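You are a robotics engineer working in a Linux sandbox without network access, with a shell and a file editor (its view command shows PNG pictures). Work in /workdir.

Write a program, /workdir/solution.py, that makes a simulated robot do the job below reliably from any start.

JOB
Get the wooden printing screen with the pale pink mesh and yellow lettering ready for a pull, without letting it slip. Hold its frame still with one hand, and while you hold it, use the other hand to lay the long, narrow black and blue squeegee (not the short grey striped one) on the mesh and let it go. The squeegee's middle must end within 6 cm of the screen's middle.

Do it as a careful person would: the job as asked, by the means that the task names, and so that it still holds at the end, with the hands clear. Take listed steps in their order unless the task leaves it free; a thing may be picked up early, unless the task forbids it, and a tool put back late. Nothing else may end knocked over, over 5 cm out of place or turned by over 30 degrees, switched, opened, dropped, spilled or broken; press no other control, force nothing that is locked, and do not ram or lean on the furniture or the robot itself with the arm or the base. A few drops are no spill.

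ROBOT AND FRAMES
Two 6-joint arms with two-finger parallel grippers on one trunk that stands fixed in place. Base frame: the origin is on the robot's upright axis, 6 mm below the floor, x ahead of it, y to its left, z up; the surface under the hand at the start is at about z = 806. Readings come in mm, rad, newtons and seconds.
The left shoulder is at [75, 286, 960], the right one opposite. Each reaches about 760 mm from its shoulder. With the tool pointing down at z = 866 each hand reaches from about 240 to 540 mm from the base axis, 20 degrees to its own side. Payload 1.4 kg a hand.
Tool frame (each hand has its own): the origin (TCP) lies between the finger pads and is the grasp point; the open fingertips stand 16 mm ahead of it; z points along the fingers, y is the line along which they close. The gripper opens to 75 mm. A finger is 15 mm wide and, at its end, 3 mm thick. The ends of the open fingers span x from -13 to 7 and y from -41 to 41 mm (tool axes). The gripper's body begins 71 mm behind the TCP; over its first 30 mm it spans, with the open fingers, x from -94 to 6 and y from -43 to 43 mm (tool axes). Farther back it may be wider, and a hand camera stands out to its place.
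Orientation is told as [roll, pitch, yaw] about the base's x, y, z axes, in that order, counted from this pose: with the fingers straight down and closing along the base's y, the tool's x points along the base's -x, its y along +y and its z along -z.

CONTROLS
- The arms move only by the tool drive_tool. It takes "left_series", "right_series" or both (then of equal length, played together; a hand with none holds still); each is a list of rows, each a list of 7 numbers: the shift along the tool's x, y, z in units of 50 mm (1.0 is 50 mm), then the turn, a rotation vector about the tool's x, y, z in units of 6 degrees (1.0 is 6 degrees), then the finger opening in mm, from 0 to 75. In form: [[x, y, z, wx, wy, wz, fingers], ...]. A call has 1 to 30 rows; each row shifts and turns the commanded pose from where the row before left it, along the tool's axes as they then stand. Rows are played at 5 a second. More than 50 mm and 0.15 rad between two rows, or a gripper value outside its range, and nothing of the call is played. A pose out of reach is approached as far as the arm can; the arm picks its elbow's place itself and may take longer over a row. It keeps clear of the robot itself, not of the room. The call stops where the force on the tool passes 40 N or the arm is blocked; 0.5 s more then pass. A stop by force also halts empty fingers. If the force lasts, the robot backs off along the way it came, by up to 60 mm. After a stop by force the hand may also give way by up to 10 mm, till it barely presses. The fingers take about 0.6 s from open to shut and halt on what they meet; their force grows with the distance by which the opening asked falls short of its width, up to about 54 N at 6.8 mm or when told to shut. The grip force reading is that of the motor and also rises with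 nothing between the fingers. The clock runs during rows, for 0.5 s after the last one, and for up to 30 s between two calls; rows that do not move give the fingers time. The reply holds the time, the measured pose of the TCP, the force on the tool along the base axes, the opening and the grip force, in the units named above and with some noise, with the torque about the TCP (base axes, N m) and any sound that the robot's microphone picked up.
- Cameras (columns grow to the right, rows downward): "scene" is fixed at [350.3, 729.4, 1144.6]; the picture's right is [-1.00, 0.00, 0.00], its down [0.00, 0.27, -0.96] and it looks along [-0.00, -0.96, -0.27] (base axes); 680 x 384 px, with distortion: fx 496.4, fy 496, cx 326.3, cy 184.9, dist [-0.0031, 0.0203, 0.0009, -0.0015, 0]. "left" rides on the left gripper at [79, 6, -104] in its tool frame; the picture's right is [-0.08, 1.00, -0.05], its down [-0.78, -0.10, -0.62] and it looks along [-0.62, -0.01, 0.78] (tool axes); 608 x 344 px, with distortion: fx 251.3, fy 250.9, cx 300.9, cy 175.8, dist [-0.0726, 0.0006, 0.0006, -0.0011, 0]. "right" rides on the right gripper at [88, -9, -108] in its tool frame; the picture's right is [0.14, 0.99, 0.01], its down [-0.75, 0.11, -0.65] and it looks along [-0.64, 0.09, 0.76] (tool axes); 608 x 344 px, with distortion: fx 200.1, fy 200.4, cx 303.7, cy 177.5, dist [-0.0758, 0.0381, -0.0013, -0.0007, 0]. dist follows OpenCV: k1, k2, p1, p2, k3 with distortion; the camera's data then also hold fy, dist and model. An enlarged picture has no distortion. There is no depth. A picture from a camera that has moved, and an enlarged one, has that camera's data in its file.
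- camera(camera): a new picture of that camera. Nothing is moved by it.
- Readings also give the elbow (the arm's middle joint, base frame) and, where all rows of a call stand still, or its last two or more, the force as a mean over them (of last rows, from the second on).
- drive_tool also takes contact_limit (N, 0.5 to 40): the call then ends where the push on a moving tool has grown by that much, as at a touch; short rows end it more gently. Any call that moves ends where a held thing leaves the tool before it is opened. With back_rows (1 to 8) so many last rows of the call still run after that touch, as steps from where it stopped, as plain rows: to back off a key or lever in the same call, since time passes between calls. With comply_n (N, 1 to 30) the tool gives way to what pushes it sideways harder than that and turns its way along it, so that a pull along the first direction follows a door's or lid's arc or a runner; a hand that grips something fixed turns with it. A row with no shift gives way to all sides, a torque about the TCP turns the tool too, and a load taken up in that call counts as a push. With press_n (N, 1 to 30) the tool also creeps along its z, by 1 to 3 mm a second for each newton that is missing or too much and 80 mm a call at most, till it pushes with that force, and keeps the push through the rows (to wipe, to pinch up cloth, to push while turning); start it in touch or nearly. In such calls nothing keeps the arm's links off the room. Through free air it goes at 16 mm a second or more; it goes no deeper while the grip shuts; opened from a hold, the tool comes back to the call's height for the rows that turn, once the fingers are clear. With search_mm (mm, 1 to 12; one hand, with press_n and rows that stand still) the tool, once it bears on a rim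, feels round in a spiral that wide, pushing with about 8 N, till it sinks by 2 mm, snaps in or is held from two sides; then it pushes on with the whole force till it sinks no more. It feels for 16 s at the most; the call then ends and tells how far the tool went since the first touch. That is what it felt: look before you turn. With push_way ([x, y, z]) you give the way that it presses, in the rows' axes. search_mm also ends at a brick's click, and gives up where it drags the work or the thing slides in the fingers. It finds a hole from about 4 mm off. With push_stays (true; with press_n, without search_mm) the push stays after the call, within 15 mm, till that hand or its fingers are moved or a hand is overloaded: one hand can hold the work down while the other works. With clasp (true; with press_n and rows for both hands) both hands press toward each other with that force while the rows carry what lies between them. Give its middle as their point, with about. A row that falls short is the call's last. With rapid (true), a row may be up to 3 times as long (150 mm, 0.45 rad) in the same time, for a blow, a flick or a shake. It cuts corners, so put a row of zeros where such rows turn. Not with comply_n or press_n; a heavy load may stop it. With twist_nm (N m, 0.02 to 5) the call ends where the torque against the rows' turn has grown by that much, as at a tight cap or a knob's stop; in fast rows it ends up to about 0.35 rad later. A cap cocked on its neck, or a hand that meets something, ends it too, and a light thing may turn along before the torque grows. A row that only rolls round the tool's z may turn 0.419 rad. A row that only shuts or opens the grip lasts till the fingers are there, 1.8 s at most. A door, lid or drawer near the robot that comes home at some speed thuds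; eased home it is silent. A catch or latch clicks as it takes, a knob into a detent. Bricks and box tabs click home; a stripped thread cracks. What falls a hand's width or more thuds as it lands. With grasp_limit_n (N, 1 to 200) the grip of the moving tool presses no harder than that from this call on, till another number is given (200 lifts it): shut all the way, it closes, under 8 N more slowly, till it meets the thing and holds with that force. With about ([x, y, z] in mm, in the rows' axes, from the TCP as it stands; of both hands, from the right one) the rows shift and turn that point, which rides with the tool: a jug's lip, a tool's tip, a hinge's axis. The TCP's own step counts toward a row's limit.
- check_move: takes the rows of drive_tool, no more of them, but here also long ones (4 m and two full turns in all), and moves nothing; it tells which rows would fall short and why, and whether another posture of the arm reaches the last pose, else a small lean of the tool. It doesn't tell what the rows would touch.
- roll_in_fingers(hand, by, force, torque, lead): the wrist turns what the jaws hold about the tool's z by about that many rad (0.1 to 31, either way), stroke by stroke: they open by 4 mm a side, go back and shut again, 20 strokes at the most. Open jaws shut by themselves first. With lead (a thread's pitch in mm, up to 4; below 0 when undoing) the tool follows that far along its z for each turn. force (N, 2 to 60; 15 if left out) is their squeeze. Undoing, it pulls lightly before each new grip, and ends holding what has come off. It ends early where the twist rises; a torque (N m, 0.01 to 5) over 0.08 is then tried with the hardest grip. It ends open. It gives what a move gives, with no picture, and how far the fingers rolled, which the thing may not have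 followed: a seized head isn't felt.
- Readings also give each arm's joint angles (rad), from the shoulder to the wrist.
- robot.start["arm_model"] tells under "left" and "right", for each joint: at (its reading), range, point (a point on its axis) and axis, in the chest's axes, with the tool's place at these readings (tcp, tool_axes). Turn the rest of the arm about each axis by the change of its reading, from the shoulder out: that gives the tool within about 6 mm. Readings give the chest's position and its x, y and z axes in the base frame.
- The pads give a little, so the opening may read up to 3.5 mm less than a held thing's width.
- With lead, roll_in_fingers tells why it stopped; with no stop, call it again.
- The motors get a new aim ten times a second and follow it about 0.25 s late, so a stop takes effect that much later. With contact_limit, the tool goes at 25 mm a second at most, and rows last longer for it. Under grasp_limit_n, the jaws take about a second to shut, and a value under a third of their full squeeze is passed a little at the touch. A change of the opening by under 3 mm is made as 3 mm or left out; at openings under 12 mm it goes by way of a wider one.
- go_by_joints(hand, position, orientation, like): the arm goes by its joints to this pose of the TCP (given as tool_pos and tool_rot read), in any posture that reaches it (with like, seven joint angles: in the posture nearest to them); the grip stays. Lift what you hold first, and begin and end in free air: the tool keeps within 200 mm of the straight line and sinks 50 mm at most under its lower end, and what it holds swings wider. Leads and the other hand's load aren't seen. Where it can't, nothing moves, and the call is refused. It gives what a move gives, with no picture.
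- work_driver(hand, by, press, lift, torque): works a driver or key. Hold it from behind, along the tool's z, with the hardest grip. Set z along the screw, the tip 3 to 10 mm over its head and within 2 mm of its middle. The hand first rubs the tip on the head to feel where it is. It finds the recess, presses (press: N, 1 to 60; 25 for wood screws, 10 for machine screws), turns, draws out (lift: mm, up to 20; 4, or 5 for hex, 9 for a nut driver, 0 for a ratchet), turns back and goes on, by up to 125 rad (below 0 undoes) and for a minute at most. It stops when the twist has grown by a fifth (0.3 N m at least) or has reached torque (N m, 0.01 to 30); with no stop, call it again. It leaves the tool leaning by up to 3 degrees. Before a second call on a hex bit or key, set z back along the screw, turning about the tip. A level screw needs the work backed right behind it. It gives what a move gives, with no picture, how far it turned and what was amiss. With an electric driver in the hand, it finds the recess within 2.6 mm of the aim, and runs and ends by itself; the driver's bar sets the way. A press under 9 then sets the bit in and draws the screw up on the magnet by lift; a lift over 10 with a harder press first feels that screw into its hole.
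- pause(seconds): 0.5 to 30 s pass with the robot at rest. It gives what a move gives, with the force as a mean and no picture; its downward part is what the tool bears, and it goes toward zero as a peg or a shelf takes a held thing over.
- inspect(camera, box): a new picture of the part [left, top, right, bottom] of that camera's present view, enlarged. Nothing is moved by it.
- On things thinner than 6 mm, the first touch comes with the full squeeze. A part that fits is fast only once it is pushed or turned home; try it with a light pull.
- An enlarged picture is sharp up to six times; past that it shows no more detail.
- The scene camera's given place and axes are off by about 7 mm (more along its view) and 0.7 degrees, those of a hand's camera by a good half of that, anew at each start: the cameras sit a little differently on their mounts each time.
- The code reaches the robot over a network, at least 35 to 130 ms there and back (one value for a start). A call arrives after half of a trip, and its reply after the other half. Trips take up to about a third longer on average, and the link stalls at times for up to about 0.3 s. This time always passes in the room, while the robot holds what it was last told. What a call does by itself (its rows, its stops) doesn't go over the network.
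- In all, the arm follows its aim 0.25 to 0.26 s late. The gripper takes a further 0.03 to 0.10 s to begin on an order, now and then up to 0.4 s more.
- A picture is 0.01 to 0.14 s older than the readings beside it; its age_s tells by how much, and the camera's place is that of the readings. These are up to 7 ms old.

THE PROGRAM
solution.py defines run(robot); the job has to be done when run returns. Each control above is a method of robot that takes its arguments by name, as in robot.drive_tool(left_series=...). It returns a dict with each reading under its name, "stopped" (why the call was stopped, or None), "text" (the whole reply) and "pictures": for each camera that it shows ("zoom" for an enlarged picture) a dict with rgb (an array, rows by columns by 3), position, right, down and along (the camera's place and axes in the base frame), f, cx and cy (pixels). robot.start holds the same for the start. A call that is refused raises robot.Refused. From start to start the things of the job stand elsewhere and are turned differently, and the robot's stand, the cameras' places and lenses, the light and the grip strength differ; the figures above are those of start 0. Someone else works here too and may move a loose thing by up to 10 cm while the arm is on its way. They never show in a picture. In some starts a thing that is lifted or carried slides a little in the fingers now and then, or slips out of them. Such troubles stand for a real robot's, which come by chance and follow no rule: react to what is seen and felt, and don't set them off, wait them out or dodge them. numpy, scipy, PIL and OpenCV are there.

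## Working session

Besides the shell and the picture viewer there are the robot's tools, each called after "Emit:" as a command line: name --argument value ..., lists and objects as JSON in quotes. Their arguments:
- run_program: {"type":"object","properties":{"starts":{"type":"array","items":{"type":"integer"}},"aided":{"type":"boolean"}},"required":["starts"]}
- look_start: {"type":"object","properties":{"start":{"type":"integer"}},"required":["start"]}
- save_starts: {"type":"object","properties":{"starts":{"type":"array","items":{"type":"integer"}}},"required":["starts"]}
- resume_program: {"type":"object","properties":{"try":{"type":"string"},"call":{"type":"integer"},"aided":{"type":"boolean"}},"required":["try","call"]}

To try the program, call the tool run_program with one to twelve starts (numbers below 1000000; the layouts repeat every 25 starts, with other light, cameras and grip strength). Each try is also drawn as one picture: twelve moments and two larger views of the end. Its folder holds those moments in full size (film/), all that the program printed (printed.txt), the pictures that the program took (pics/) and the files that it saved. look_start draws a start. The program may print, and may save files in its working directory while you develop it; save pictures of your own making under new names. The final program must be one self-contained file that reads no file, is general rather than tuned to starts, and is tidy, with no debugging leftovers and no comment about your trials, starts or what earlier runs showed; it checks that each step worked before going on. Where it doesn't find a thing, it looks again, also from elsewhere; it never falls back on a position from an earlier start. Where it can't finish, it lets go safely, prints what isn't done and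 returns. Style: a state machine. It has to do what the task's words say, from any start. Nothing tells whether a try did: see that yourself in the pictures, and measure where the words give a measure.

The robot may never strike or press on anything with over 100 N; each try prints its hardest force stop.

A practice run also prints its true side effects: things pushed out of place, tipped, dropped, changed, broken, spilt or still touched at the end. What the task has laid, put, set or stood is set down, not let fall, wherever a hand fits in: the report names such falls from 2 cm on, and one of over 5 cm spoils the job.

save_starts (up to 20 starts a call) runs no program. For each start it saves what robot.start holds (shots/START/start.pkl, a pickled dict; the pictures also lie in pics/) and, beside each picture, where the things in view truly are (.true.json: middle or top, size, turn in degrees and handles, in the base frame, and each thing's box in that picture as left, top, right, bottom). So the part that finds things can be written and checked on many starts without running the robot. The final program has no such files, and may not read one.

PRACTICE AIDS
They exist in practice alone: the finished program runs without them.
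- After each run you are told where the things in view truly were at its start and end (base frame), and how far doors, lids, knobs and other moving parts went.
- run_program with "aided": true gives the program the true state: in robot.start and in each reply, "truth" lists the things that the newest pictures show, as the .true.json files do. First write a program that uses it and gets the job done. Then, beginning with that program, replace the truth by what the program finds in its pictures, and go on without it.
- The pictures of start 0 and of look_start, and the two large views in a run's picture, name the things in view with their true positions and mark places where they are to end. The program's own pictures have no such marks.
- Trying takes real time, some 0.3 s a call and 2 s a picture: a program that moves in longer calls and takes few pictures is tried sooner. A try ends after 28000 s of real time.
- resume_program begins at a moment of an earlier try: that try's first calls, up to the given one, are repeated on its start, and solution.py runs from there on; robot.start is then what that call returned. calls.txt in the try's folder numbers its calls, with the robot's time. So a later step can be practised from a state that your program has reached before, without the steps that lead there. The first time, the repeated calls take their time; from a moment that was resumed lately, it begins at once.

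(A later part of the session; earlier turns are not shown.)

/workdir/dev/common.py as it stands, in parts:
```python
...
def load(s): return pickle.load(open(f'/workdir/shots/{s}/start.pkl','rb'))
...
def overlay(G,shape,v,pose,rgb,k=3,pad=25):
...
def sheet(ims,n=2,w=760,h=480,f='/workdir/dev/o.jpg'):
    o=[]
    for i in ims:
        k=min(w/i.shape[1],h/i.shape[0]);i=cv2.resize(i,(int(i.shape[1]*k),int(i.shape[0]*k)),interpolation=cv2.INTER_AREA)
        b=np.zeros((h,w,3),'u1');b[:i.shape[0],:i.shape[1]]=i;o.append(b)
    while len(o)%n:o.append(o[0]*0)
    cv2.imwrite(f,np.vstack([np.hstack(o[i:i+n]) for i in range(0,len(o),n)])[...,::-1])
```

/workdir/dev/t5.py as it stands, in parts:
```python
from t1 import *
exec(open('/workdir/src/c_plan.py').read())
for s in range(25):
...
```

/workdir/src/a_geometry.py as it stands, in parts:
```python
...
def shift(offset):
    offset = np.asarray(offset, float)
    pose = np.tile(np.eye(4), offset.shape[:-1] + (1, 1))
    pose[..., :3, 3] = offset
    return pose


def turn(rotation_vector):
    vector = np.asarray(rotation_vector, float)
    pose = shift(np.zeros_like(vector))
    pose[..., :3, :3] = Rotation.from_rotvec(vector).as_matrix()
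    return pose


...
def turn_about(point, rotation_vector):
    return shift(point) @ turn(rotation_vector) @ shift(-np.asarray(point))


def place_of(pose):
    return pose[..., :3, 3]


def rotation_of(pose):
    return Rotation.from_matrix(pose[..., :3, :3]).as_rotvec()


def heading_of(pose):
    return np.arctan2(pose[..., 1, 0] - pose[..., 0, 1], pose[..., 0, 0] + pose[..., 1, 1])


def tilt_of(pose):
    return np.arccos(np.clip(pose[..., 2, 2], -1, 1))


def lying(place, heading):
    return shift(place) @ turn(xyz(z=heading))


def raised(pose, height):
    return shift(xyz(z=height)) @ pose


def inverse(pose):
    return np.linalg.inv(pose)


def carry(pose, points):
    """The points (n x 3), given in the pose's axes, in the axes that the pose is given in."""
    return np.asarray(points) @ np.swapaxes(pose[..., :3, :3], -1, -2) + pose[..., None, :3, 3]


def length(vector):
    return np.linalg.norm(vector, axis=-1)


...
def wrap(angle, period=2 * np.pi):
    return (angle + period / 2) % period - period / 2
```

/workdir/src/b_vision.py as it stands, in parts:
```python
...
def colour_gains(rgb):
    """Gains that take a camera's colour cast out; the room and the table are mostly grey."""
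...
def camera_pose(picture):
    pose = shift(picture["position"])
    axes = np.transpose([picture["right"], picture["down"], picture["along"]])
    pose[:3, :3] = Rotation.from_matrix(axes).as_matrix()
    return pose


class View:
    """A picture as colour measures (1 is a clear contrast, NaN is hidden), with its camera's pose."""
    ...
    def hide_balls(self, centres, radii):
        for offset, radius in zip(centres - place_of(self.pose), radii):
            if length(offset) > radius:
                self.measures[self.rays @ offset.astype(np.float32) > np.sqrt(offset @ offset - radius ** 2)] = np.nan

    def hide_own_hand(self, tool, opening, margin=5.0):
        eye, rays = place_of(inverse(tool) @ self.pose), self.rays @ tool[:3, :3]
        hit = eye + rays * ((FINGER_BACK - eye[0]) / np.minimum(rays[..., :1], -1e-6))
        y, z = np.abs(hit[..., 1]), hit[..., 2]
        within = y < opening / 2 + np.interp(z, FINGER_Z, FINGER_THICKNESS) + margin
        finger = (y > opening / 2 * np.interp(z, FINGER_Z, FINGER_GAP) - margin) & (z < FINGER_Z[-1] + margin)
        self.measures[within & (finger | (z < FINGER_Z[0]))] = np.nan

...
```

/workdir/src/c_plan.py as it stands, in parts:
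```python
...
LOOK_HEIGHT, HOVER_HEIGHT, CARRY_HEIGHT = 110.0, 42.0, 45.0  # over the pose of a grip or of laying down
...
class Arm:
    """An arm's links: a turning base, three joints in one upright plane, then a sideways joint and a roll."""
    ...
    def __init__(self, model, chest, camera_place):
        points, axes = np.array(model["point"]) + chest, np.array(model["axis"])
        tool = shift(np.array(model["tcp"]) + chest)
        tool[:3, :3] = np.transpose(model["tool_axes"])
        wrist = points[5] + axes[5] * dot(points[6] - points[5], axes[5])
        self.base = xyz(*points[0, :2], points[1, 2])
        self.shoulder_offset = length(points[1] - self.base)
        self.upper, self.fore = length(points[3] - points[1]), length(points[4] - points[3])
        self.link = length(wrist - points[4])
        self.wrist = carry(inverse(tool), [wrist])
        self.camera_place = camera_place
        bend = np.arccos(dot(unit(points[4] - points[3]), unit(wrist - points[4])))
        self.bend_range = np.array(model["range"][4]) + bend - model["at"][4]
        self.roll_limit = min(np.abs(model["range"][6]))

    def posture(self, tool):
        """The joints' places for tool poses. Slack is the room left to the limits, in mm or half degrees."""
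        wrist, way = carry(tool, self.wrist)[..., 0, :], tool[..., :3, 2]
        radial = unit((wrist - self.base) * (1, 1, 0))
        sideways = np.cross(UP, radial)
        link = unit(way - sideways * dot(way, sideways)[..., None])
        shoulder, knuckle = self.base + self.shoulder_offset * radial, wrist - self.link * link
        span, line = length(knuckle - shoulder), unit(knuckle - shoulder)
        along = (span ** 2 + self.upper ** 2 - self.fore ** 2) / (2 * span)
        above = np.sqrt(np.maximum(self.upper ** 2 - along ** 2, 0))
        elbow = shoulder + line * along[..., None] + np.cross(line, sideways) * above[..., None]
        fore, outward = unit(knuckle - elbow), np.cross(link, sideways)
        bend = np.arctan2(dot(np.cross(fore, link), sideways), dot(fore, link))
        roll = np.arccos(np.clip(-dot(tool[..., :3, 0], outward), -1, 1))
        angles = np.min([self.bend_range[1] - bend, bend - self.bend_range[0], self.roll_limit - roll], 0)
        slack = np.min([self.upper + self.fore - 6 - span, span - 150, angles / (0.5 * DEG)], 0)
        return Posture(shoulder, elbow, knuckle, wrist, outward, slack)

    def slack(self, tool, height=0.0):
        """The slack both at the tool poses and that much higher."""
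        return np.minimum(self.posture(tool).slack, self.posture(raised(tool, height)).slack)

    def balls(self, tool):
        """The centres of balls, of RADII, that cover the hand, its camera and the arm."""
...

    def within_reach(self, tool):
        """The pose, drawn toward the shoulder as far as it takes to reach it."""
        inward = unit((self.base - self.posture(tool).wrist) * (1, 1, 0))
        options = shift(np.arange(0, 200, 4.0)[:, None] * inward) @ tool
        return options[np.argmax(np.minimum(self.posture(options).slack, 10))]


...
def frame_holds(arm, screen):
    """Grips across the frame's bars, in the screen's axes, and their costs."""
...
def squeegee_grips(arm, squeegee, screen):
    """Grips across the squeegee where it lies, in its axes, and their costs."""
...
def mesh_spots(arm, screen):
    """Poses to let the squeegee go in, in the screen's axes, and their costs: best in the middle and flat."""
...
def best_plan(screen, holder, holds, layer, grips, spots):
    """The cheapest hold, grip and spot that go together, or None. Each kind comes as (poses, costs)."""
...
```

```bash
cd /workdir; python3 - <<'E'
c=open('src/c_plan.py').read()
c=c.replace('''        self.roll_limit = min(np.abs(model["range"][6]))
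''','''        self.roll_limit = min(np.abs(model["range"][6]))
        self.skew = np.zeros(3)  # the turn from the tool's axes as they are read to where the camera shows them

    def as_read(self, tool):
        return turn_about(place_of(tool), -self.skew) @ tool
''').replace('''        wrist, way = carry(tool''','''        tool = self.as_read(tool)
        wrist, way = carry(tool''').replace("def within_reach(self, tool):","def within_reach(self, tool, slack):").replace(".slack, 10))]",".slack, slack))]").replace("np.arange(0, 200, 4.0)","np.arange(0, 200, 2.0)")
open('src/c_plan.py','w').write(c)
E
cat > src/d_hand.py <<'E'
# ---------------------------------------------------------------- driving the robot

class Link:
    """The robot's controls, with the newest value of each reading."""

    def __init__(self, robot):
        self.robot, self.readings = robot, dict(robot.start)

    def call(self, control, **arguments):
        reply = getattr(self.robot, control)(**arguments)
        self.readings.update(reply)
        return reply

    def picture(self, camera):
        return self.call("camera", camera=camera)["pictures"][camera]


class Hand(Arm):
    """One arm with its gripper and camera."""

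    def __init__(self, link, side):
        self.robot, self.side, self.opening = link, side, OPEN
        picture = link.readings["pictures"][side]
        self.gains = colour_gains(picture["rgb"])
        self.mount_errors = []  # where the camera shows the open fingertips, less where they are, in tool axes
        super().__init__(link.readings["arm_model"][side], np.array(link.readings["chest position"]),
                         place_of(inverse(self.read_pose) @ camera_pose(picture)))

    def reading(self, name):
        return self.robot.readings[f"{self.side}_{name}"]

    @property
    def read_pose(self):
        axes = turn(Rotation.from_euler("xyz", self.reading("tool_rot")).as_rotvec())
        return shift(self.reading("tool_pos")) @ axes @ DOWNWARD

    @property
    def pose(self):
        return turn_about(self.reading("tool_pos"), self.skew) @ self.read_pose

    @property
    def width(self):
        return self.reading("grip_width")

    def _split(self, tool):
        """A pose as six numbers that can be blended without winding the wrist past its stops."""
        bearing = np.arctan2(*(place_of(tool) - self.base)[1::-1])
        heading = bearing + wrap(heading_of(tool @ DOWNWARD) - bearing)
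        return np.r_[place_of(tool), rotation_of(turn(xyz(z=-heading)) @ tool @ DOWNWARD)[:2], heading]

    def way(self, start, goal, speed):
        """Poses a fifth of a second apart from start to goal, easing in and out."""
        start, goal = self._split(start), self._split(goal)
        count = int(max(length(goal[:3] - start[:3]) / (speed / 5), length(goal[3:] - start[3:]) / 0.085)) + 1
        shares = (1 - np.cos(np.pi * np.arange(1, count + 1) / count)) / 2
        blend = start + shares[:, None] * (goal - start)
        return list(lying(blend[:, :3], blend[:, 5]) @ turn(blend[:, 3:] * (1, 1, 0)) @ DOWNWARD)

    def _drive(self, rows, **options):
        return self.robot.call("drive_tool", **{f"{self.side}_series": rows}, **options)

    def move(self, *goals, speed=130.0, **options):
        """Go through the poses. False if a touch or anything else stopped the hand on its way."""
        poses = [self.pose]
        for goal in goals:
            poses += [self.within_reach(pose, -3) for pose in self.way(poses[-1], goal, speed)]
        poses = self.as_read(np.array(poses))
        steps = inverse(poses[:-1]) @ poses[1:]
        shifts = place_of(steps) / np.maximum(length(place_of(steps)) * 1.02, 50)[:, None]
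        rows = np.c_[shifts, rotation_of(steps) / (6 * DEG), np.full(len(steps), self.opening)]
        parts = np.array_split(rows, (len(rows) + 29) // 30)
        return all(self._drive(part.tolist(), **options)["stopped"] is None for part in parts)

    def settle(self, goal, within=1.5, **options):
        """Take up what the soft joints left short of the pose. Gives the distance that remains."""
        for _ in range(3):
            if self.distance_to(goal) < within or not self.move(goal, speed=60, **options):
                break
        return self.distance_to(goal)

    def distance_to(self, goal):
        return length(place_of(goal) - place_of(self.pose))

    def grip(self, opening, **options):
        self.opening = opening
        self._drive([[0.0] * 6 + [opening]] * 3, **options)

    def rise_to(self, height, **options):
        if place_of(self.pose)[2] < height - 5:
            self.move(raised(self.pose, height - place_of(self.pose)[2]), **options)

    def view(self, other):
        """A new picture from this hand's camera, with both hands masked out."""
        picture = self.robot.picture(self.side)
        tool = self.pose
        mount = inverse(self.read_pose) @ camera_pose(picture)
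        if self.width > OPEN - 1:
            tips = fit(FINGERTIPS, View(picture, self.gains, mount, np.zeros(3)), np.eye(4),
                       Spread(5, 5, 0.1 * DEG, 0.1 * DEG), np.zeros(3), np.zeros(6))
            if tips.support > 0.8:
                self.mount_errors.append(place_of(tips.pose))
        if self.mount_errors:
            mount = shift(-np.median(self.mount_errors, 0)) @ mount
        view = View(picture, self.gains, tool @ mount, place_of(tool))
        view.hide_own_hand(tool, self.width)
        view.hide_balls(other.balls(other.pose), Arm.RADII)
        return view

    def level(self, view, flat_thing):
        """Correct this hand's and the view's axes by a thing known to lie flat, and give its level pose."""
        correction = turn_about(view.pivot, np.cross(flat_thing[:3, 2], UP))
        self.skew = rotation_of(correction @ turn(self.skew))
        view.pose = correction @ view.pose
        return lying(place_of(correction @ flat_thing), heading_of(correction @ flat_thing))


E
cat > src/e_job.py <<'E'
# ---------------------------------------------------------------- the job

class Job:
    """A state machine: each state is a method that gives the next one."""

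    MOST_VISITS = 8

    def __init__(self, robot):
        self.robot = Link(robot)
        self.scene_gains = colour_gains(robot.start["pictures"]["scene"]["rgb"])
        self.layer, self.holder = Hand(self.robot, "left"), Hand(self.robot, "right")
        self.screen = self.squeegee = self.plan = self.grip = None

    def scene_view(self):
        picture = self.robot.picture("scene")
        view = View(picture, self.scene_gains, camera_pose(picture), np.array(picture["position"]))
        for hand in (self.layer, self.holder):
            view.hide_balls(hand.balls(hand.pose), Arm.RADII)
        return view

    def see_screen(self, hand, view, flat, heading):
        sighting = locate(SCREEN, view, self.screen, Spread(flat, 18, 6 * DEG, heading), view.pivot)
        if sighting.support < 0.6 or sighting.count < 30:
            return None
        return hand.level(view, sighting.pose)

    def run(self):
        holder, layer = self.holder, self.layer
        view = self.scene_view()
        s = locate(SCREEN, view, lying((450, -50, TABLE_Z), 0), Spread(300, 20, DEG, np.pi), view.pivot)
        self.screen = lying(place_of(s.pose), heading_of(s.pose))
        layer.move(lying((330, 200, 1000), 0) @ turn(xyz(y=-10 * DEG)) @ DOWNWARD)
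        view = layer.view(holder)
        self.see_screen(layer, view, 50, 0.2)
        q = locate(SQUEEGEE, view, lying((450, 200, self.screen[2, 3]), 0), Spread(300, 20, 3 * DEG, np.pi), view.pivot)
        self.squeegee = lying(place_of(q.pose), heading_of(q.pose))
        plan = best_plan(self.screen, holder, frame_holds(holder, self.screen), layer,
                         squeegee_grips(layer, self.squeegee, self.screen), mesh_spots(layer, self.screen))
        holder.move(holder.within_reach(raised(self.screen @ plan.hold, LOOK_HEIGHT), 8))
        for height, flat in ((HOVER_HEIGHT, 120), (0, 120), (0, 15)):
            seen = self.see_screen(holder, holder.view(layer), flat, flat / 200)
            if seen is not None:
                self.screen = seen
            goal = raised(self.screen @ plan.hold, height)
            if flat > 20:
                holder.move(raised(self.screen @ plan.hold, HOVER_HEIGHT))
            print('hold', holder.settle(goal, 0.8, contact_limit=12), holder.skew / DEG)
        holder.grip(0, grasp_limit_n=15)
        print('width', holder.width)
        self.see_screen(holder, holder.view(layer), 15, .1)
        layer.move(layer.within_reach(raised(self.squeegee @ plan.grip, LOOK_HEIGHT), 8))
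        for height, flat in ((HOVER_HEIGHT, 120), (7, 120), (7, 15)):
            view = layer.view(holder)
            if height > 10:
                self.see_screen(layer, view, 40, .15)
            q = locate(SQUEEGEE, view, self.squeegee, Spread(flat, 15, 3 * DEG, flat / 200), view.pivot)
            self.squeegee = lying(place_of(q.pose), heading_of(q.pose))
            if flat > 20:
                layer.move(raised(self.squeegee @ plan.grip, HOVER_HEIGHT))
            print('pick', layer.settle(raised(self.squeegee @ plan.grip, height), 2.5, contact_limit=10), layer.skew / DEG)
        print('touch', layer.move(raised(layer.pose, -20), speed=20, contact_limit=6), place_of(layer.pose))
        layer.move(raised(layer.pose, 2.5))
        layer.grip(0)
        print('width', layer.width, layer.reading('gripper_force'))
        grip = plan.grip.copy()
        layer.move(raised(layer.pose, CARRY_HEIGHT + 5), speed=70)
        for i in range(2):
            view = layer.view(holder)
            seen = self.see_screen(layer, view, 35, .15)
            if seen is not None and i:
                self.screen = seen
            q = locate(SQUEEGEE, view, layer.pose @ inverse(grip), Spread(10, 8, 12 * DEG, 5 * DEG), view.pivot)
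            print('in hand', place_of(grip @ inverse(layer.pose) @ q.pose), rotation_of(grip @ inverse(layer.pose) @ q.pose) / DEG, layer.width)
            plan = best_plan(self.screen, holder, (np.array([inverse(self.screen) @ holder.pose]), np.zeros(1)), layer,
                             (grip[None], np.zeros(1)), mesh_spots(layer, self.screen))
            goal = self.screen @ plan.spot @ grip
            print('spot', place_of(plan.spot), heading_of(plan.spot) / DEG, tilt_of(plan.spot) / DEG, layer.slack(goal, 45))
            layer.move(raised(goal, CARRY_HEIGHT + 5), speed=90)
            print('over', layer.distance_to(raised(goal, CARRY_HEIGHT + 5)), layer.width)
        self.scene_view()
        print('touch', layer.move(raised(goal, -12), speed=30, contact_limit=6), place_of(layer.pose) - place_of(goal))
        layer.grip(OPEN)
        layer.move(raised(layer.pose, 60), raised(layer.pose, 130))
        view = layer.view(holder)
        seen = self.see_screen(layer, view, 35, .15)
        q = locate(SQUEEGEE, view, self.screen @ plan.spot, Spread(60, 15, 5 * DEG, .5), view.pivot)
        if seen is not None:
            print('result', place_of(inverse(seen) @ q.pose))
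        holder.grip(OPEN)
        holder.move(raised(holder.pose, 100))
        self.scene_view()
        print(np.array(layer.mount_errors).T, np.array(holder.mount_errors).T, sep='\n')


def run(robot):
    Job(robot).run()
E
cat > src/z_dev.py <<'E'


# ---- development log
import pickle as _pk, time as _time
np.set_printoptions(precision=1, suppress=True, linewidth=170)
_run, _locate, _init = run, locate, View.__init__
_LOG, _ST = [], {'truth': {}, 'n': 0}
def _vinit(self, picture, gains, pose, pivot):
    _init(self, picture, gains, pose, pivot); self.src = (picture, gains)
View.__init__ = _vinit
def locate(shape, view, guess, spread, pivot):
    t = _time.process_time(); s = _locate(shape, view, guess, spread, pivot)
    name = 'S' if shape is SCREEN else 'Q'
    tr = _ST['truth'].get('peach printing screen' if name == 'S' else 'long squeegee'); e = place_of(s.pose)
    if tr:
        T = lying(tr['centre'], (tr['yaw'] + 90 * (name == 'S')) * DEG)
        e = f"err {carry(s.pose, [[0, 0, tr['size'][2] / 2]])[0] - place_of(T)} {wrap(heading_of(s.pose) - heading_of(T)) / DEG:.1f} truetilt {tr['tilt']}"
    print(f"  L{len(_LOG)} {_ST['cam']} {name} sup {s.support:.2f} n {s.count:.0f} {e} tilt {np.cross(s.pose[:3, 2], UP)[:2] / DEG} t{_time.process_time() - t:.1f}")
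    _LOG.append(dict(name=name, cam=_ST['cam'], src=view.src, pose=view.pose, vpivot=view.pivot, pivot=pivot, mask=np.packbits(np.isnan(view.measures[..., 0])), guess=guess,
                     spread=tuple(spread), res=tuple(s), truth=dict(_ST['truth']), read=_ST['read'], state=_ST.get('state')))
    return s
class _Rec:
    def __init__(self, r): self.r, self.start, self.Refused = r, r.start, r.Refused
    def __getattr__(self, k):
        def f(**a):
            r = getattr(self.r, k)(**a); _ST['n'] += 1
            for x in r.get('truth') or []:
                o = _ST['truth'].get(x['name'])
                if o and 'yaw' in x and 'yaw' in o and (o['centre'], o['yaw'], o['tilt']) != (x['centre'], x['yaw'], x['tilt']): print('  TRUE', x['name'][:5], x['centre'], x['yaw'], x['tilt'], x['foot_top_z'])
                _ST['truth'][x['name']] = x
            if k in ('camera', 'inspect'): _ST['cam'] = a['camera']; _ST['read'] = {q: v for q, v in r.items() if q not in ('pictures', 'truth', 'text')}
            odd = [l for l in r['text'].split('\n') if not l.startswith(('left_', 'right_', 'clock', 'chest', 'left joints', 'right joints'))]
            if odd and k not in ('camera', 'inspect'): print(f"  #{_ST['n']}", ' | '.join(odd).replace('; the commanded pose now lies on the row\'s line, as far along as the tool got', '').replace('the force on the tool changed by as much as was asked', 'TOUCH')[:330])
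            return r
        return f
def run(robot):
    for x in robot.start.get('truth') or []: _ST['truth'][x['name']] = x
    try: _run(_Rec(robot))
    finally: _pk.dump(_LOG, open('log.pkl', 'wb'))
E
cat > build.sh <<'E'
#!/bin/bash
cd /workdir; cat src/[a-e]_*.py > solution.py; [ "$1" = dev ] && cat src/z_dev.py >> solution.py; python3 -c "import solution"; rm -rf __pycache__
E
chmod +x build.sh; ./build.sh dev
```

```text
(no output)
```

Emit:
run_program --starts '[0,3,17]' --aided true

```text
start 0: the program ran to its end; ended at 75 s after 45 calls; force stops 0; side effects: long squeegee was let fall 3 cm into its place; picture: runs/005_start0/film.png
truly, at the start (base frame, mm): peach printing screen middle [377.0, -131.0, 818.0], turned -96.0 degrees; long squeegee middle [450.0, 100.0, 817.0], turned 145.0 degrees; inky rag middle [570.0, -422.0, 812.0], its own corners [[597.0, -403.0, 806.0], [660.0, -471.0, 806.0], [604.0, -471.0, 807.0], [529.0, -335.0, 807.0]], 55% lying open
truly, at the end (base frame, mm): peach printing screen middle [377.0, -133.0, 818.0], turned -96.0 degrees; long squeegee middle [371.0, -120.0, 819.0], turned 156.0 degrees; inky rag middle [570.0, -422.0, 812.0], its own corners [[597.0, -403.0, 806.0], [660.0, -471.0, 806.0], [604.0, -471.0, 807.0], [529.0, -335.0, 807.0]], 55% lying open; ink spatula middle [758.0, -428.0, 908.0], turned 12.0 degrees; ink tub middle [780.0, -442.0, 856.0], turned -97.0 degrees; inky plastic bag middle [780.0, -442.0, 839.0]; blank transfer sheet middle [855.0, -272.0, 806.0], its own corners [[723.0, -160.0, 806.0], [700.0, -349.0, 806.0], [988.0, -383.0, 806.0], [1011.0, -194.0, 806.0]], 100% lying open; transfer offcut middle [540.0, -674.0, 806.0], its own corners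 [[459.0, -622.0, 806.0], [443.0, -676.0, 806.0], [621.0, -726.0, 806.0], [637.0, -672.0, 806.0]], 100% lying open; wrapper scrap middle [740.0, -577.0, 807.0], its own corners [[718.0, -558.0, 808.0], [716.0, -593.0, 807.0], [762.0, -596.0, 806.0], [764.0, -560.0, 806.0]], 100% lying open; clear tape scrap middle [860.0, -106.0, 807.0], its own corners [[804.0, -83.0, 806.0], [802.0, -122.0, 806.0], [916.0, -129.0, 807.0], [919.0, -89.0, 808.0]], 100% lying open; grey squeegee middle [904.0, -274.0, 817.0], turned -97.0 degrees
.7 -12.3] -1.0 truetilt 0 tilt [ 0.1 -2.4] t1.3
  L2 left Q sup 0.98 n 45 err [  6.1  -1.1 -10.3] -1.2 truetilt 0 tilt [ 0.6 -0.2] t2.2
  L3 right S sup 0.78 n 55 err [-3.4 -3.4 -1. ] -0.8 truetilt 0 tilt [ 0.7 -0.7] t1.9
hold 2.034266523547293 [ 0.7 -0.7  0. ]
  L4 right S sup 0.75 n 36 err [-2.1 -1.9  0.1] -0.7 truetilt 0 tilt [ 0.  -0.2] t1.7
hold 2.245627340718559 [ 0.7 -1.   0. ]
  L5 right S sup 0.73 n 27 err [-2.1 -1.5 -0.1] -0.6 truetilt 0 tilt [-0.1 -0.2] t1.3
hold 1.5135556813146915 [ 0.7 -1.   0. ]
  TRUE peach [377.0, -132.0, 818.0] -96.0 0 [806.0, 831.0]
width 23.6
  L6 right S sup 0.69 n 25 err [-2.  -2.5 -0.1] -1.0 truetilt 0 tilt [-0.1 -0. ] t1.4
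  TRUE peach [377.0, -133.0, 818.0] -96.0 0 [806.0, 831.0]
  L7 left S sup 0.94 n 52 err [ -2.1  -0.4 -10.5] -2.0 truetilt 0 tilt [-0.4  0.1] t1.5
  L8 left Q sup 0.98 n 38 err [ 4.4 -1.4 -8.2] -1.8 truetilt 0 tilt [ 0.5 -0. ] t0.5
pick 2.3711441375304765 [-0.3 -2.4  0. ]
  L9 left Q sup 0.92 n 42 err [ 4.1 -1.4 -7.3] -1.5 truetilt 0 tilt [0.2 0.1] t0.6
pick 0.7619632626719536 [-0.3 -2.4  0. ]
  L10 left Q sup 0.93 n 44 err [ 4.8 -1.8 -7. ] -1.4 truetilt 0 tilt [-0.2  0.4] t0.5
pick 1.435876409106327 [-0.3 -2.4  0. ]
  #30 stopped in row 4 (left hand): TOUCH
touch False [449.5 101.9 820.3]
  TRUE long  [448.0, 98.0, 817.0] 145.0 0 [806.0, 828.0]
width 51.7 54.3
  TRUE long  [441.0, 102.0, 849.0] 145.0 3 [832.0, 866.0]
  L11 left S sup 0.91 n 35 err [-2.8 -0.9 -6.8] -1.5 truetilt 0 tilt [0.  0.5] t1.4
  L12 left Q sup 0.97 n 30 err [ 3.3 -0.5 -5. ] -1.3 truetilt 3 tilt [-1.8 -2.3] t0.4
in hand [-1.4  1.2 -4.7] [-1.   0.9 -0. ] 51.7
spot [-1.9 13.9  1. ] 162.0 0.0 24.14802913800679
  TRUE long  [372.0, -123.0, 879.0] 157.0 2 [864.0, 894.0]
over 11.839528359928675 51.7
  L13 left S sup 0.70 n 43 err [ 6.7  3.7 -3.9] -1.5 truetilt 0 tilt [-0.8  0.4] t1.3
  L14 left Q sup 0.91 n 23 err [ 3.7  4.3 -4.4] -1.9 truetilt 2 tilt [1.  1.8] t0.4
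in hand [ 0.1  1.5 -4.3] [-0.6  1.2 -0.2] 51.7
spot [-2.3 13.8  1. ] 162.0 0.0 21.87947040012915
  TRUE long  [373.0, -122.0, 862.0] 156.0 1 [849.0, 875.0]
over 3.3391077851995967 51.7
  TRUE long  [371.0, -120.0, 860.0] 156.0 1 [848.0, 871.0]
  #39 stopped in row 2 (left hand): TOUCH
touch False [-5.7  2.2 46.5]
  TRUE long  [371.0, -120.0, 819.0] 156.0 0 [808.0, 830.0]
  L15 left S sup 0.84 n 61 err [ 2.3  4.4 -3.9] -1.4 truetilt 0 tilt [-0.4  0. ] t1.3
  L16 left Q sup 0.99 n 41 err [ 9.4  0.7 -9.4] -1.7 truetilt 0 tilt [-0.7  0. ] t0.5
result [-0.3 10.7 -3.3]
[]
[]

start 3: the program ran to its end; ended at 79 s after 53 calls; force stops 0; side effects: long squeegee was let fall 2 cm into its place; picture: runs/005_start3/film.png
truly, at the start (base frame, mm): peach printing screen middle [490.0, -189.0, 811.0], turned 116.0 degrees; long squeegee middle [511.0, 193.0, 810.0], turned 92.0 degrees
truly, at the end (base frame, mm): peach printing screen middle [490.0, -191.0, 811.0], turned 116.0 degrees; long squeegee middle [430.0, 128.0, 810.0], turned 23.0 degrees; inky rag middle [734.0, -422.0, 806.0], its own corners [[760.0, -401.0, 799.0], [828.0, -463.0, 799.0], [772.0, -468.0, 800.0], [686.0, -340.0, 800.0]], 55% lying open; sponge middle [804.0, 230.0, 809.0]; sponge middle [824.0, 221.0, 829.0]; transfer offcut middle [726.0, -676.0, 799.0], its own corners [[641.0, -631.0, 799.0], [630.0, -686.0, 799.0], [812.0, -721.0, 799.0], [822.0, -666.0, 799.0]], 100% lying open
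-0.  -0.1  0. ]
  L9 left Q sup 0.99 n 49 err [-3.2 -2.  -6.1] -1.6 truetilt 0 tilt [ 0.8 -0. ] t0.5
pick 2.9486678171826033 [-0.  -0.1  0. ]
  L10 left Q sup 0.91 n 28 err [-4.4 -2.2 -5.2] -1.6 truetilt 0 tilt [-0.  -0.2] t0.4
pick 2.7798477984436456 [-0.  -0.1  0. ]
  #36 stopped in row 6 (left hand): TOUCH
touch False [506.3 219.5 816.9]
  TRUE long  [510.0, 192.0, 810.0] 92.0 0 [799.0, 821.0]
width 51.7 57.4
  TRUE long  [502.0, 196.0, 843.0] 92.0 3 [829.0, 858.0]
  L11 left S sup 0.00 n 0 err [ 13.5 -19.1  25.8] 5.5 truetilt 0 tilt [ 5.8 -3.8] t1.2
  L12 left Q sup 0.99 n 26 err [-4.8 -1.8 -3.9] -1.1 truetilt 3 tilt [-1.8 -4.2] t0.4
in hand [ 0.3  3.3 -3.7] [ 2.2 -0.6  0.3] 51.7
spot [ 11.9 -38.2   7.7] -9.0 15.000000000000018 5.377662743120538
  TRUE long  [483.0, 142.0, 858.0] 53.0 3 [840.0, 876.0]
  #41 left hand out of reach, approached as far as the arm can: row 14 (row 14: joint 4 at its end (1 is at the shoulder); short by 3.0 mm and 0.035 rad)
  TRUE long  [482.0, 143.0, 853.0] 53.0 3 [835.0, 870.0]
  #42 left hand out of reach, approached as far as the arm can: row 1 (row 1: joint 4 at its end (1 is at the shoulder); short by 10.0 mm and 0.122 rad)
over 331.8658925772302 51.7
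  L13 left S sup 0.96 n 14 err [-11.1   3.1   0.8] -2.0 truetilt 0 tilt [ 1.  -0.3] t1.5
  L14 left Q sup 0.99 n 26 err [-4.4  1.1 -3.8] -1.4 truetilt 3 tilt [-5.9 -1.9] t0.4
in hand [ 0.3  3.9 -3.3] [ 3.3 -0.6  0.5] 51.7
spot [ 11.9 -38.2   7.7] -9.0 15.000000000000018 5.377662743120538
  TRUE long  [425.0, 124.0, 850.0] 25.0 4 [833.0, 868.0]
  #44 left hand out of reach, approached as far as the arm can: row 11 (row 11: joint 4 at its end (1 is at the shoulder); short by 4.0 mm and 0.052 rad)
  TRUE long  [426.0, 125.0, 849.0] 24.0 4 [830.0, 867.0]
  #45 left hand out of reach, approached as far as the arm can: row 1 (row 1: joint 4 at its end (1 is at the shoulder); short by 11.0 mm and 0.122 rad)
over 298.25069131990267 51.7
  TRUE long  [431.0, 125.0, 845.0] 24.0 5 [825.0, 866.0]
  #47 stopped in row 3 (left hand): TOUCH
touch False [ 14.  297.5  31.1]
  TRUE long  [430.0, 128.0, 810.0] 23.0 0 [799.0, 821.0]
  #49 left hand out of reach, approached as far as the arm can: row 2 (row 2: joint 4 at its end (1 is at the shoulder); short by 36.0 mm and 0.0 rad)
  L15 left S sup 0.96 n 48 err [-4.9 -0.3 -1.4] -1.1 truetilt 0 tilt [0.6 0.3] t1.6
  L16 left Q sup 0.39 n 15 err [  12.3 -225.8  -19.4] 176.3 truetilt 0 tilt [10.6  1.8] t0.5
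result [  -0.1 -100.2  -13.7]
[]
[]

start 17: the program ran to its end; ended at 76 s after 46 calls; force stops 0; side effects: none; picture: runs/005_start17/film.png
truly, at the start (base frame, mm): peach printing screen middle [500.0, -224.0, 816.0], turned -172.0 degrees; long squeegee middle [477.0, 239.0, 814.0], turned -2.0 degrees
truly, at the end (base frame, mm): peach printing screen middle [501.0, -224.0, 816.0], turned -172.0 degrees; long squeegee middle [470.0, -190.0, 816.0], turned -64.0 degrees; inky rag middle [776.0, -448.0, 810.0], its own corners [[801.0, -426.0, 804.0], [871.0, -485.0, 804.0], [815.0, -492.0, 805.0], [725.0, -367.0, 805.0]], 55% lying open
 -7.4] -0.4 truetilt 0 tilt [-1.6  2.5] t1.3
  L2 left Q sup 0.96 n 43 err [ 2.2 -1.5 -4.4] -0.1 truetilt 0 tilt [-0.2 -0.4] t2.1
  L3 right S sup 0.83 n 86 err [ 5.2 -2.2  0.2] -0.4 truetilt 0 tilt [1.4 1.1] t1.7
hold 3.010689267972683 [1.4 1.1 0. ]
  L4 right S sup 0.76 n 68 err [2.7 2.8 2.6] -0.1 truetilt 0 tilt [-0.3 -0.4] t1.6
hold 1.475760285372769 [1.1 0.7 0. ]
  L5 right S sup 0.78 n 68 err [2.3 2.8 1.4] -0.1 truetilt 0 tilt [-0.2  0.4] t1.3
hold 1.4155860980601231 [ 0.9  1.1 -0. ]
  TRUE peach [501.0, -224.0, 816.0] -172.0 0 [803.0, 828.0]
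width 23.6
  L6 right S sup 0.81 n 73 err [1.9 1.2 0. ] -0.1 truetilt 0 tilt [0.  0.3] t1.3
  L7 left S sup 0.82 n 69 err [10.  -0.3 -3.3] 1.8 truetilt 0 tilt [-0.8  0.2] t1.2
  L8 left Q sup 0.99 n 57 err [ 8.4 -1.  -1.2] 0.7 truetilt 0 tilt [-0.5 -1.2] t0.5
pick 2.4687424098408774 [-2.4  2.6 -0. ]
  L9 left Q sup 0.94 n 61 err [ 0.5 -2.7  1. ] 0.5 truetilt 0 tilt [-0.5 -0.7] t0.5
pick 0.8209750910791788 [-2.4  2.6 -0. ]
  L10 left Q sup 0.90 n 49 err [ 0.4 -2.1  0.7] 0.6 truetilt 0 tilt [-0.3 -0.9] t0.3
pick 1.0791028962905194 [-2.4  2.6 -0. ]
  #31 stopped in row 4 (left hand): TOUCH
touch False [412.1 238.4 825.4]
  TRUE long  [477.0, 238.0, 814.0] -2.0 0 [803.0, 825.0]
width 51.8 50.2
  TRUE long  [459.0, 242.0, 845.0] -2.0 4 [826.0, 865.0]
  L11 left S sup 0.80 n 63 err [ 5.  -0.9  4.9] 1.9 truetilt 0 tilt [0.1 0.1] t1.5
  L12 left Q sup 0.91 n 38 err [ 1.6 -1.6  1.4] 0.8 truetilt 4 tilt [-1.6 -4.7] t0.4
in hand [ 0.6 -0.1 -2.8] [0.6 0.7 0.3] 51.8
spot [-23.6 -15.    3.3] 18.0 4.999999999999918 11.892885050938958
  TRUE long  [495.0, -182.0, 865.0] -64.0 9 [842.0, 888.0]
over 15.802166216176493 51.8
  L13 left S sup 0.83 n 72 err [ -3.5 -12.9  12.2] 0.3 truetilt 0 tilt [3.1 0.3] t1.3
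  L14 left Q sup 0.96 n 40 err [ -2.3 -11.4   6.1] 0.4 truetilt 9 tilt [-8.2  6. ] t0.3
in hand [ 1.8 -0.4 -3.8] [0.4 1.1 0.3] 51.8
spot [-24.  -14.4   3.3] 18.0 4.999999999999918 14.968631383763409
  TRUE long  [479.0, -200.0, 848.0] -64.0 5 [830.0, 867.0]
over 12.069432923844497 51.8
  TRUE long  [479.0, -201.0, 848.0] -64.0 5 [830.0, 867.0]
  TRUE long  [471.0, -191.0, 834.0] -64.0 7 [810.0, 858.0]
  #40 stopped in row 2 (left hand): TOUCH
touch False [-8.3 11.2 25.4]
  TRUE long  [470.0, -190.0, 816.0] -64.0 0 [805.0, 827.0]
  L15 left S sup 0.83 n 79 err [-2.6 -7.2  6. ] 0.6 truetilt 0 tilt [0.  0.1] t1.3
  L16 left Q sup 0.98 n 59 err [-1.5 -9.9  4.8] 0.8 truetilt 0 tilt [-2.4  3. ] t0.4
result [-35.7 -23.8   0.5]
[]
[]
```

View /workdir/runs/005_start3/film.png

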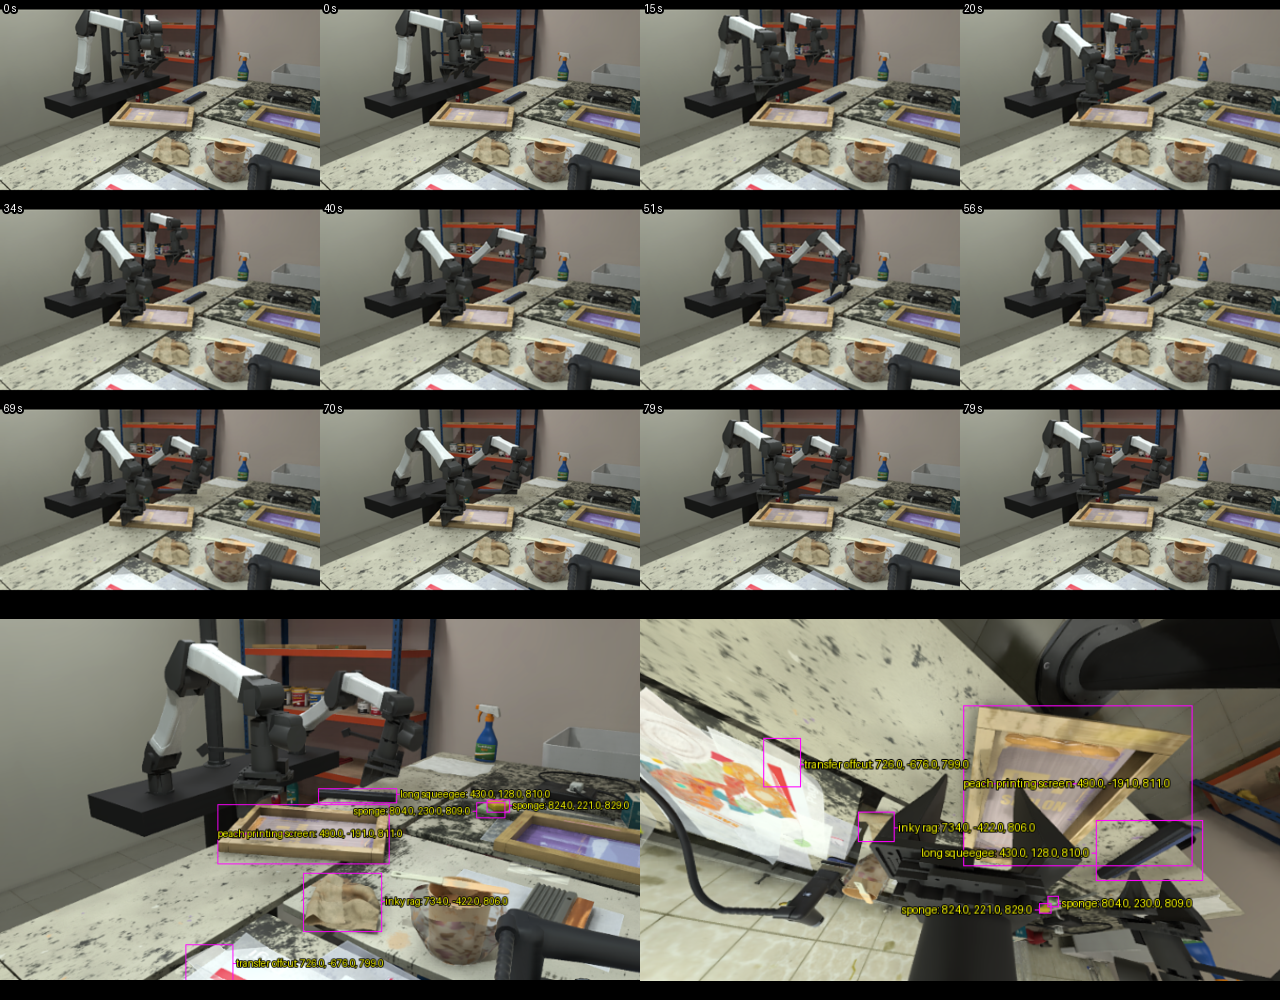

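```bash
cd /workdir; python3 -c "
import pickle
L=pickle.load(open('runs/005_start3/log.pkl','rb'))
for i in (10,11,13,15): print([L[i]['read']['left_'+k] for k in ('tool_pos','tool_rot','joint angles')])
"; ls -la runs/005_start3
```

```text
total 9344
drwxr-xr-x 4 agent agent    4096 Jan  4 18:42 .
drwxr-xr-x 7 agent agent    4096 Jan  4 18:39 ..
-rw-r--r-- 1 agent agent    1045 Jan  1  1970 calls.txt
drwxr-xr-x 2 agent agent    4096 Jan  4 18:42 film
-rw-r--r-- 1 agent agent 1325483 Jan  1  1970 film.png
-rw-r--r-- 1 agent agent 8167629 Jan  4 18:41 log.pkl
drwxr-xr-x 2 agent agent    4096 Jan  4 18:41 pics
-rw-r--r-- 1 agent agent    3545 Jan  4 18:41 printed.txt
-rw-r--r-- 1 agent agent   42084 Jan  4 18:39 solution.pyTraceback (most recent call last):
  File "<string>", line 4, in <module>
    for i in (10,11,13,15): print([L[i]['read']['left_'+k] for k in ('tool_pos','tool_rot','joint angles')])
                                   ~~~~~~~~~~~~^^^^^^^^^^^
KeyError: 'left_tool_pos'
```

```bash
cd /workdir/dev; cat > sol.py <<'E'
from common import *
import time
for f in sorted(glob.glob('/workdir/src/[a-e]_*.py')): exec(compile(open(f).read(),f,'exec'))
def tposes(t):
    a=t['peach printing screen'];b=t['long squeegee']
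    return lying([*a['centre'][:2],a['foot_top_z'][0]],(a['yaw']+90)*DEG),lying([*b['centre'][:2],b['foot_top_z'][0]],b['yaw']*DEG)
def toolpose(d,h):
    T=shift(d[h+'_tool_pos']);T[:3,:3]=Rot.from_euler('xyz',d[h+'_tool_rot']).as_matrix();return T@DOWNWARD
def logview(e):
    v=View(*e['src'],e['pose'],e['vpivot']);h,w=v.measures.shape[:2]
    v.measures[np.unpackbits(e['mask'])[:h*w].reshape(h,w)>0]=np.nan;return v
def arms(d): return [Arm(d['arm_model'][h],np.array(d['chest position']),place_of(inverse(toolpose(d,h))@camera_pose(d['pictures'][h]))) for h in ('left','right')]
G=globals()
E
cat > t6.py <<'E'
from sol import *
d=load(3);L,R=arms(d);M=inverse(toolpose(d,'left'))@camera_pose(d['pictures']['left'])
log=pickle.load(open('../runs/005_start3/log.pkl','rb'))
print(log[10]['read'])
for i in (10,11,13,15):
    T=camera_pose(log[i]['src'][0])@inverse(M);j=L.posture(T)
    print(place_of(T),heading_of(T@DOWNWARD)/DEG,T[:3,2],j.wrist,j.slack,np.arccos(-T[:3,0]@j.outward)/DEG,length(j.knuckle-j.shoulder))
ims=[]
for s in (0,3,17):
    d=load(s);log=pickle.load(open(f'../runs/005_start{s}/log.pkl','rb'))
    for i in (3,4,5,1,7,9,10,15):
        e=log[i];h=e['cam'];M=inverse(toolpose(d,h))@camera_pose(d['pictures'][h])
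        v=View(*e['src'],M,np.zeros(3))
        t=fit(FINGERTIPS,v,np.eye(4),Spread(5,5,.1*DEG,.1*DEG),np.zeros(3),np.zeros(6));print(s,h,place_of(t.pose),np.round(t[1:],2))
        if i in(4,9): ims.append(overlay(G,FINGERTIPS,v,t.pose,e['src'][0]['rgb'],k=5,pad=10))
sheet(ims,h=260)
E
python3 t6.py
```

```text
{'stopped': None, 'taken': ''}
[505.51 219.09 816.93] 90.31828181986481 [-0.01 -0.26 -0.97] [506.46 304.6  966.16] 56.7009593790463 89.64960525987475 434.6126011491669
[500.38 222.72 851.29] 90.64797182054772 [-0.03 -0.24 -0.97] [ 505.41  304.99 1002.24] 51.846727430210464 89.74314726169688 443.64667997652066
[497.97 163.79 861.98] 51.229221283374194 [-0.16 -0.14 -0.98] [ 551.2   221.37 1015.06] 3.8402526365355474 59.66524038216041 504.06488239839905
[446.22 136.47 863.58] 22.415202326059134 [-0.23 -0.02 -0.97] [ 523.82  155.91 1015.83] 0.005743373211895502 39.15628469044487 498.22402124203103
0 right [ 1.78 -4.36  0.06] [ 0.73 30.78]
0 right [ 1.94 -4.51 -0.36] [ 0.6  25.27]
0 right [ 1.79 -4.38  0.12] [ 0.73 30.72]
0 left [-2.68 -1.77  3.26] [ 0.56 23.7 ]
0 left [-3.   -1.78  3.22] [ 0.69 29.01]
0 left [-2.31 -1.3   2.95] [ 0.46 19.34]
0 left [-3.05 -1.61  3.72] [ 0.68 28.62]
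0 left [-0.85 -2.79 -2.2 ] [ 0.4  16.61]
3 right [-1.77 -3.05 -0.13] [ 0.77 32.35]
3 right [-1.86 -3.12  0.25] [ 0.76 32.08]
3 right [-1.74 -3.16  0.6 ] [ 0.76 32.07]
3 left [-4.26  3.64  3.12] [ 0.69 28.94]
3 left [-3.93  3.61  1.56] [ 0.73 30.64]
3 left [-4.02  3.69  1.46] [ 0.76 31.84]
3 left [-3.89  3.61  2.  ] [ 0.67 27.95]
3 left [-4.07  3.87  2.26] [ 0.77 32.45]
17 right [-4.18 -4.48 -3.2 ] [ 0.53 22.47]
17 right [-3.79 -4.34 -2.16] [ 0.51 21.3 ]
17 right [-3.61 -4.37 -2.33] [ 0.53 22.37]
17 left [1.72 0.45 0.59] [ 0.6 25.2]
17 left [1.73 0.3  0.71] [ 0.58 24.38]
17 left [1.56 0.11 1.37] [ 0.61 25.47]
17 left [1.71 0.19 1.25] [ 0.62 25.9 ]
17 left [ 3.82 -0.75 -4.29] [ 0.44 18.51]
```

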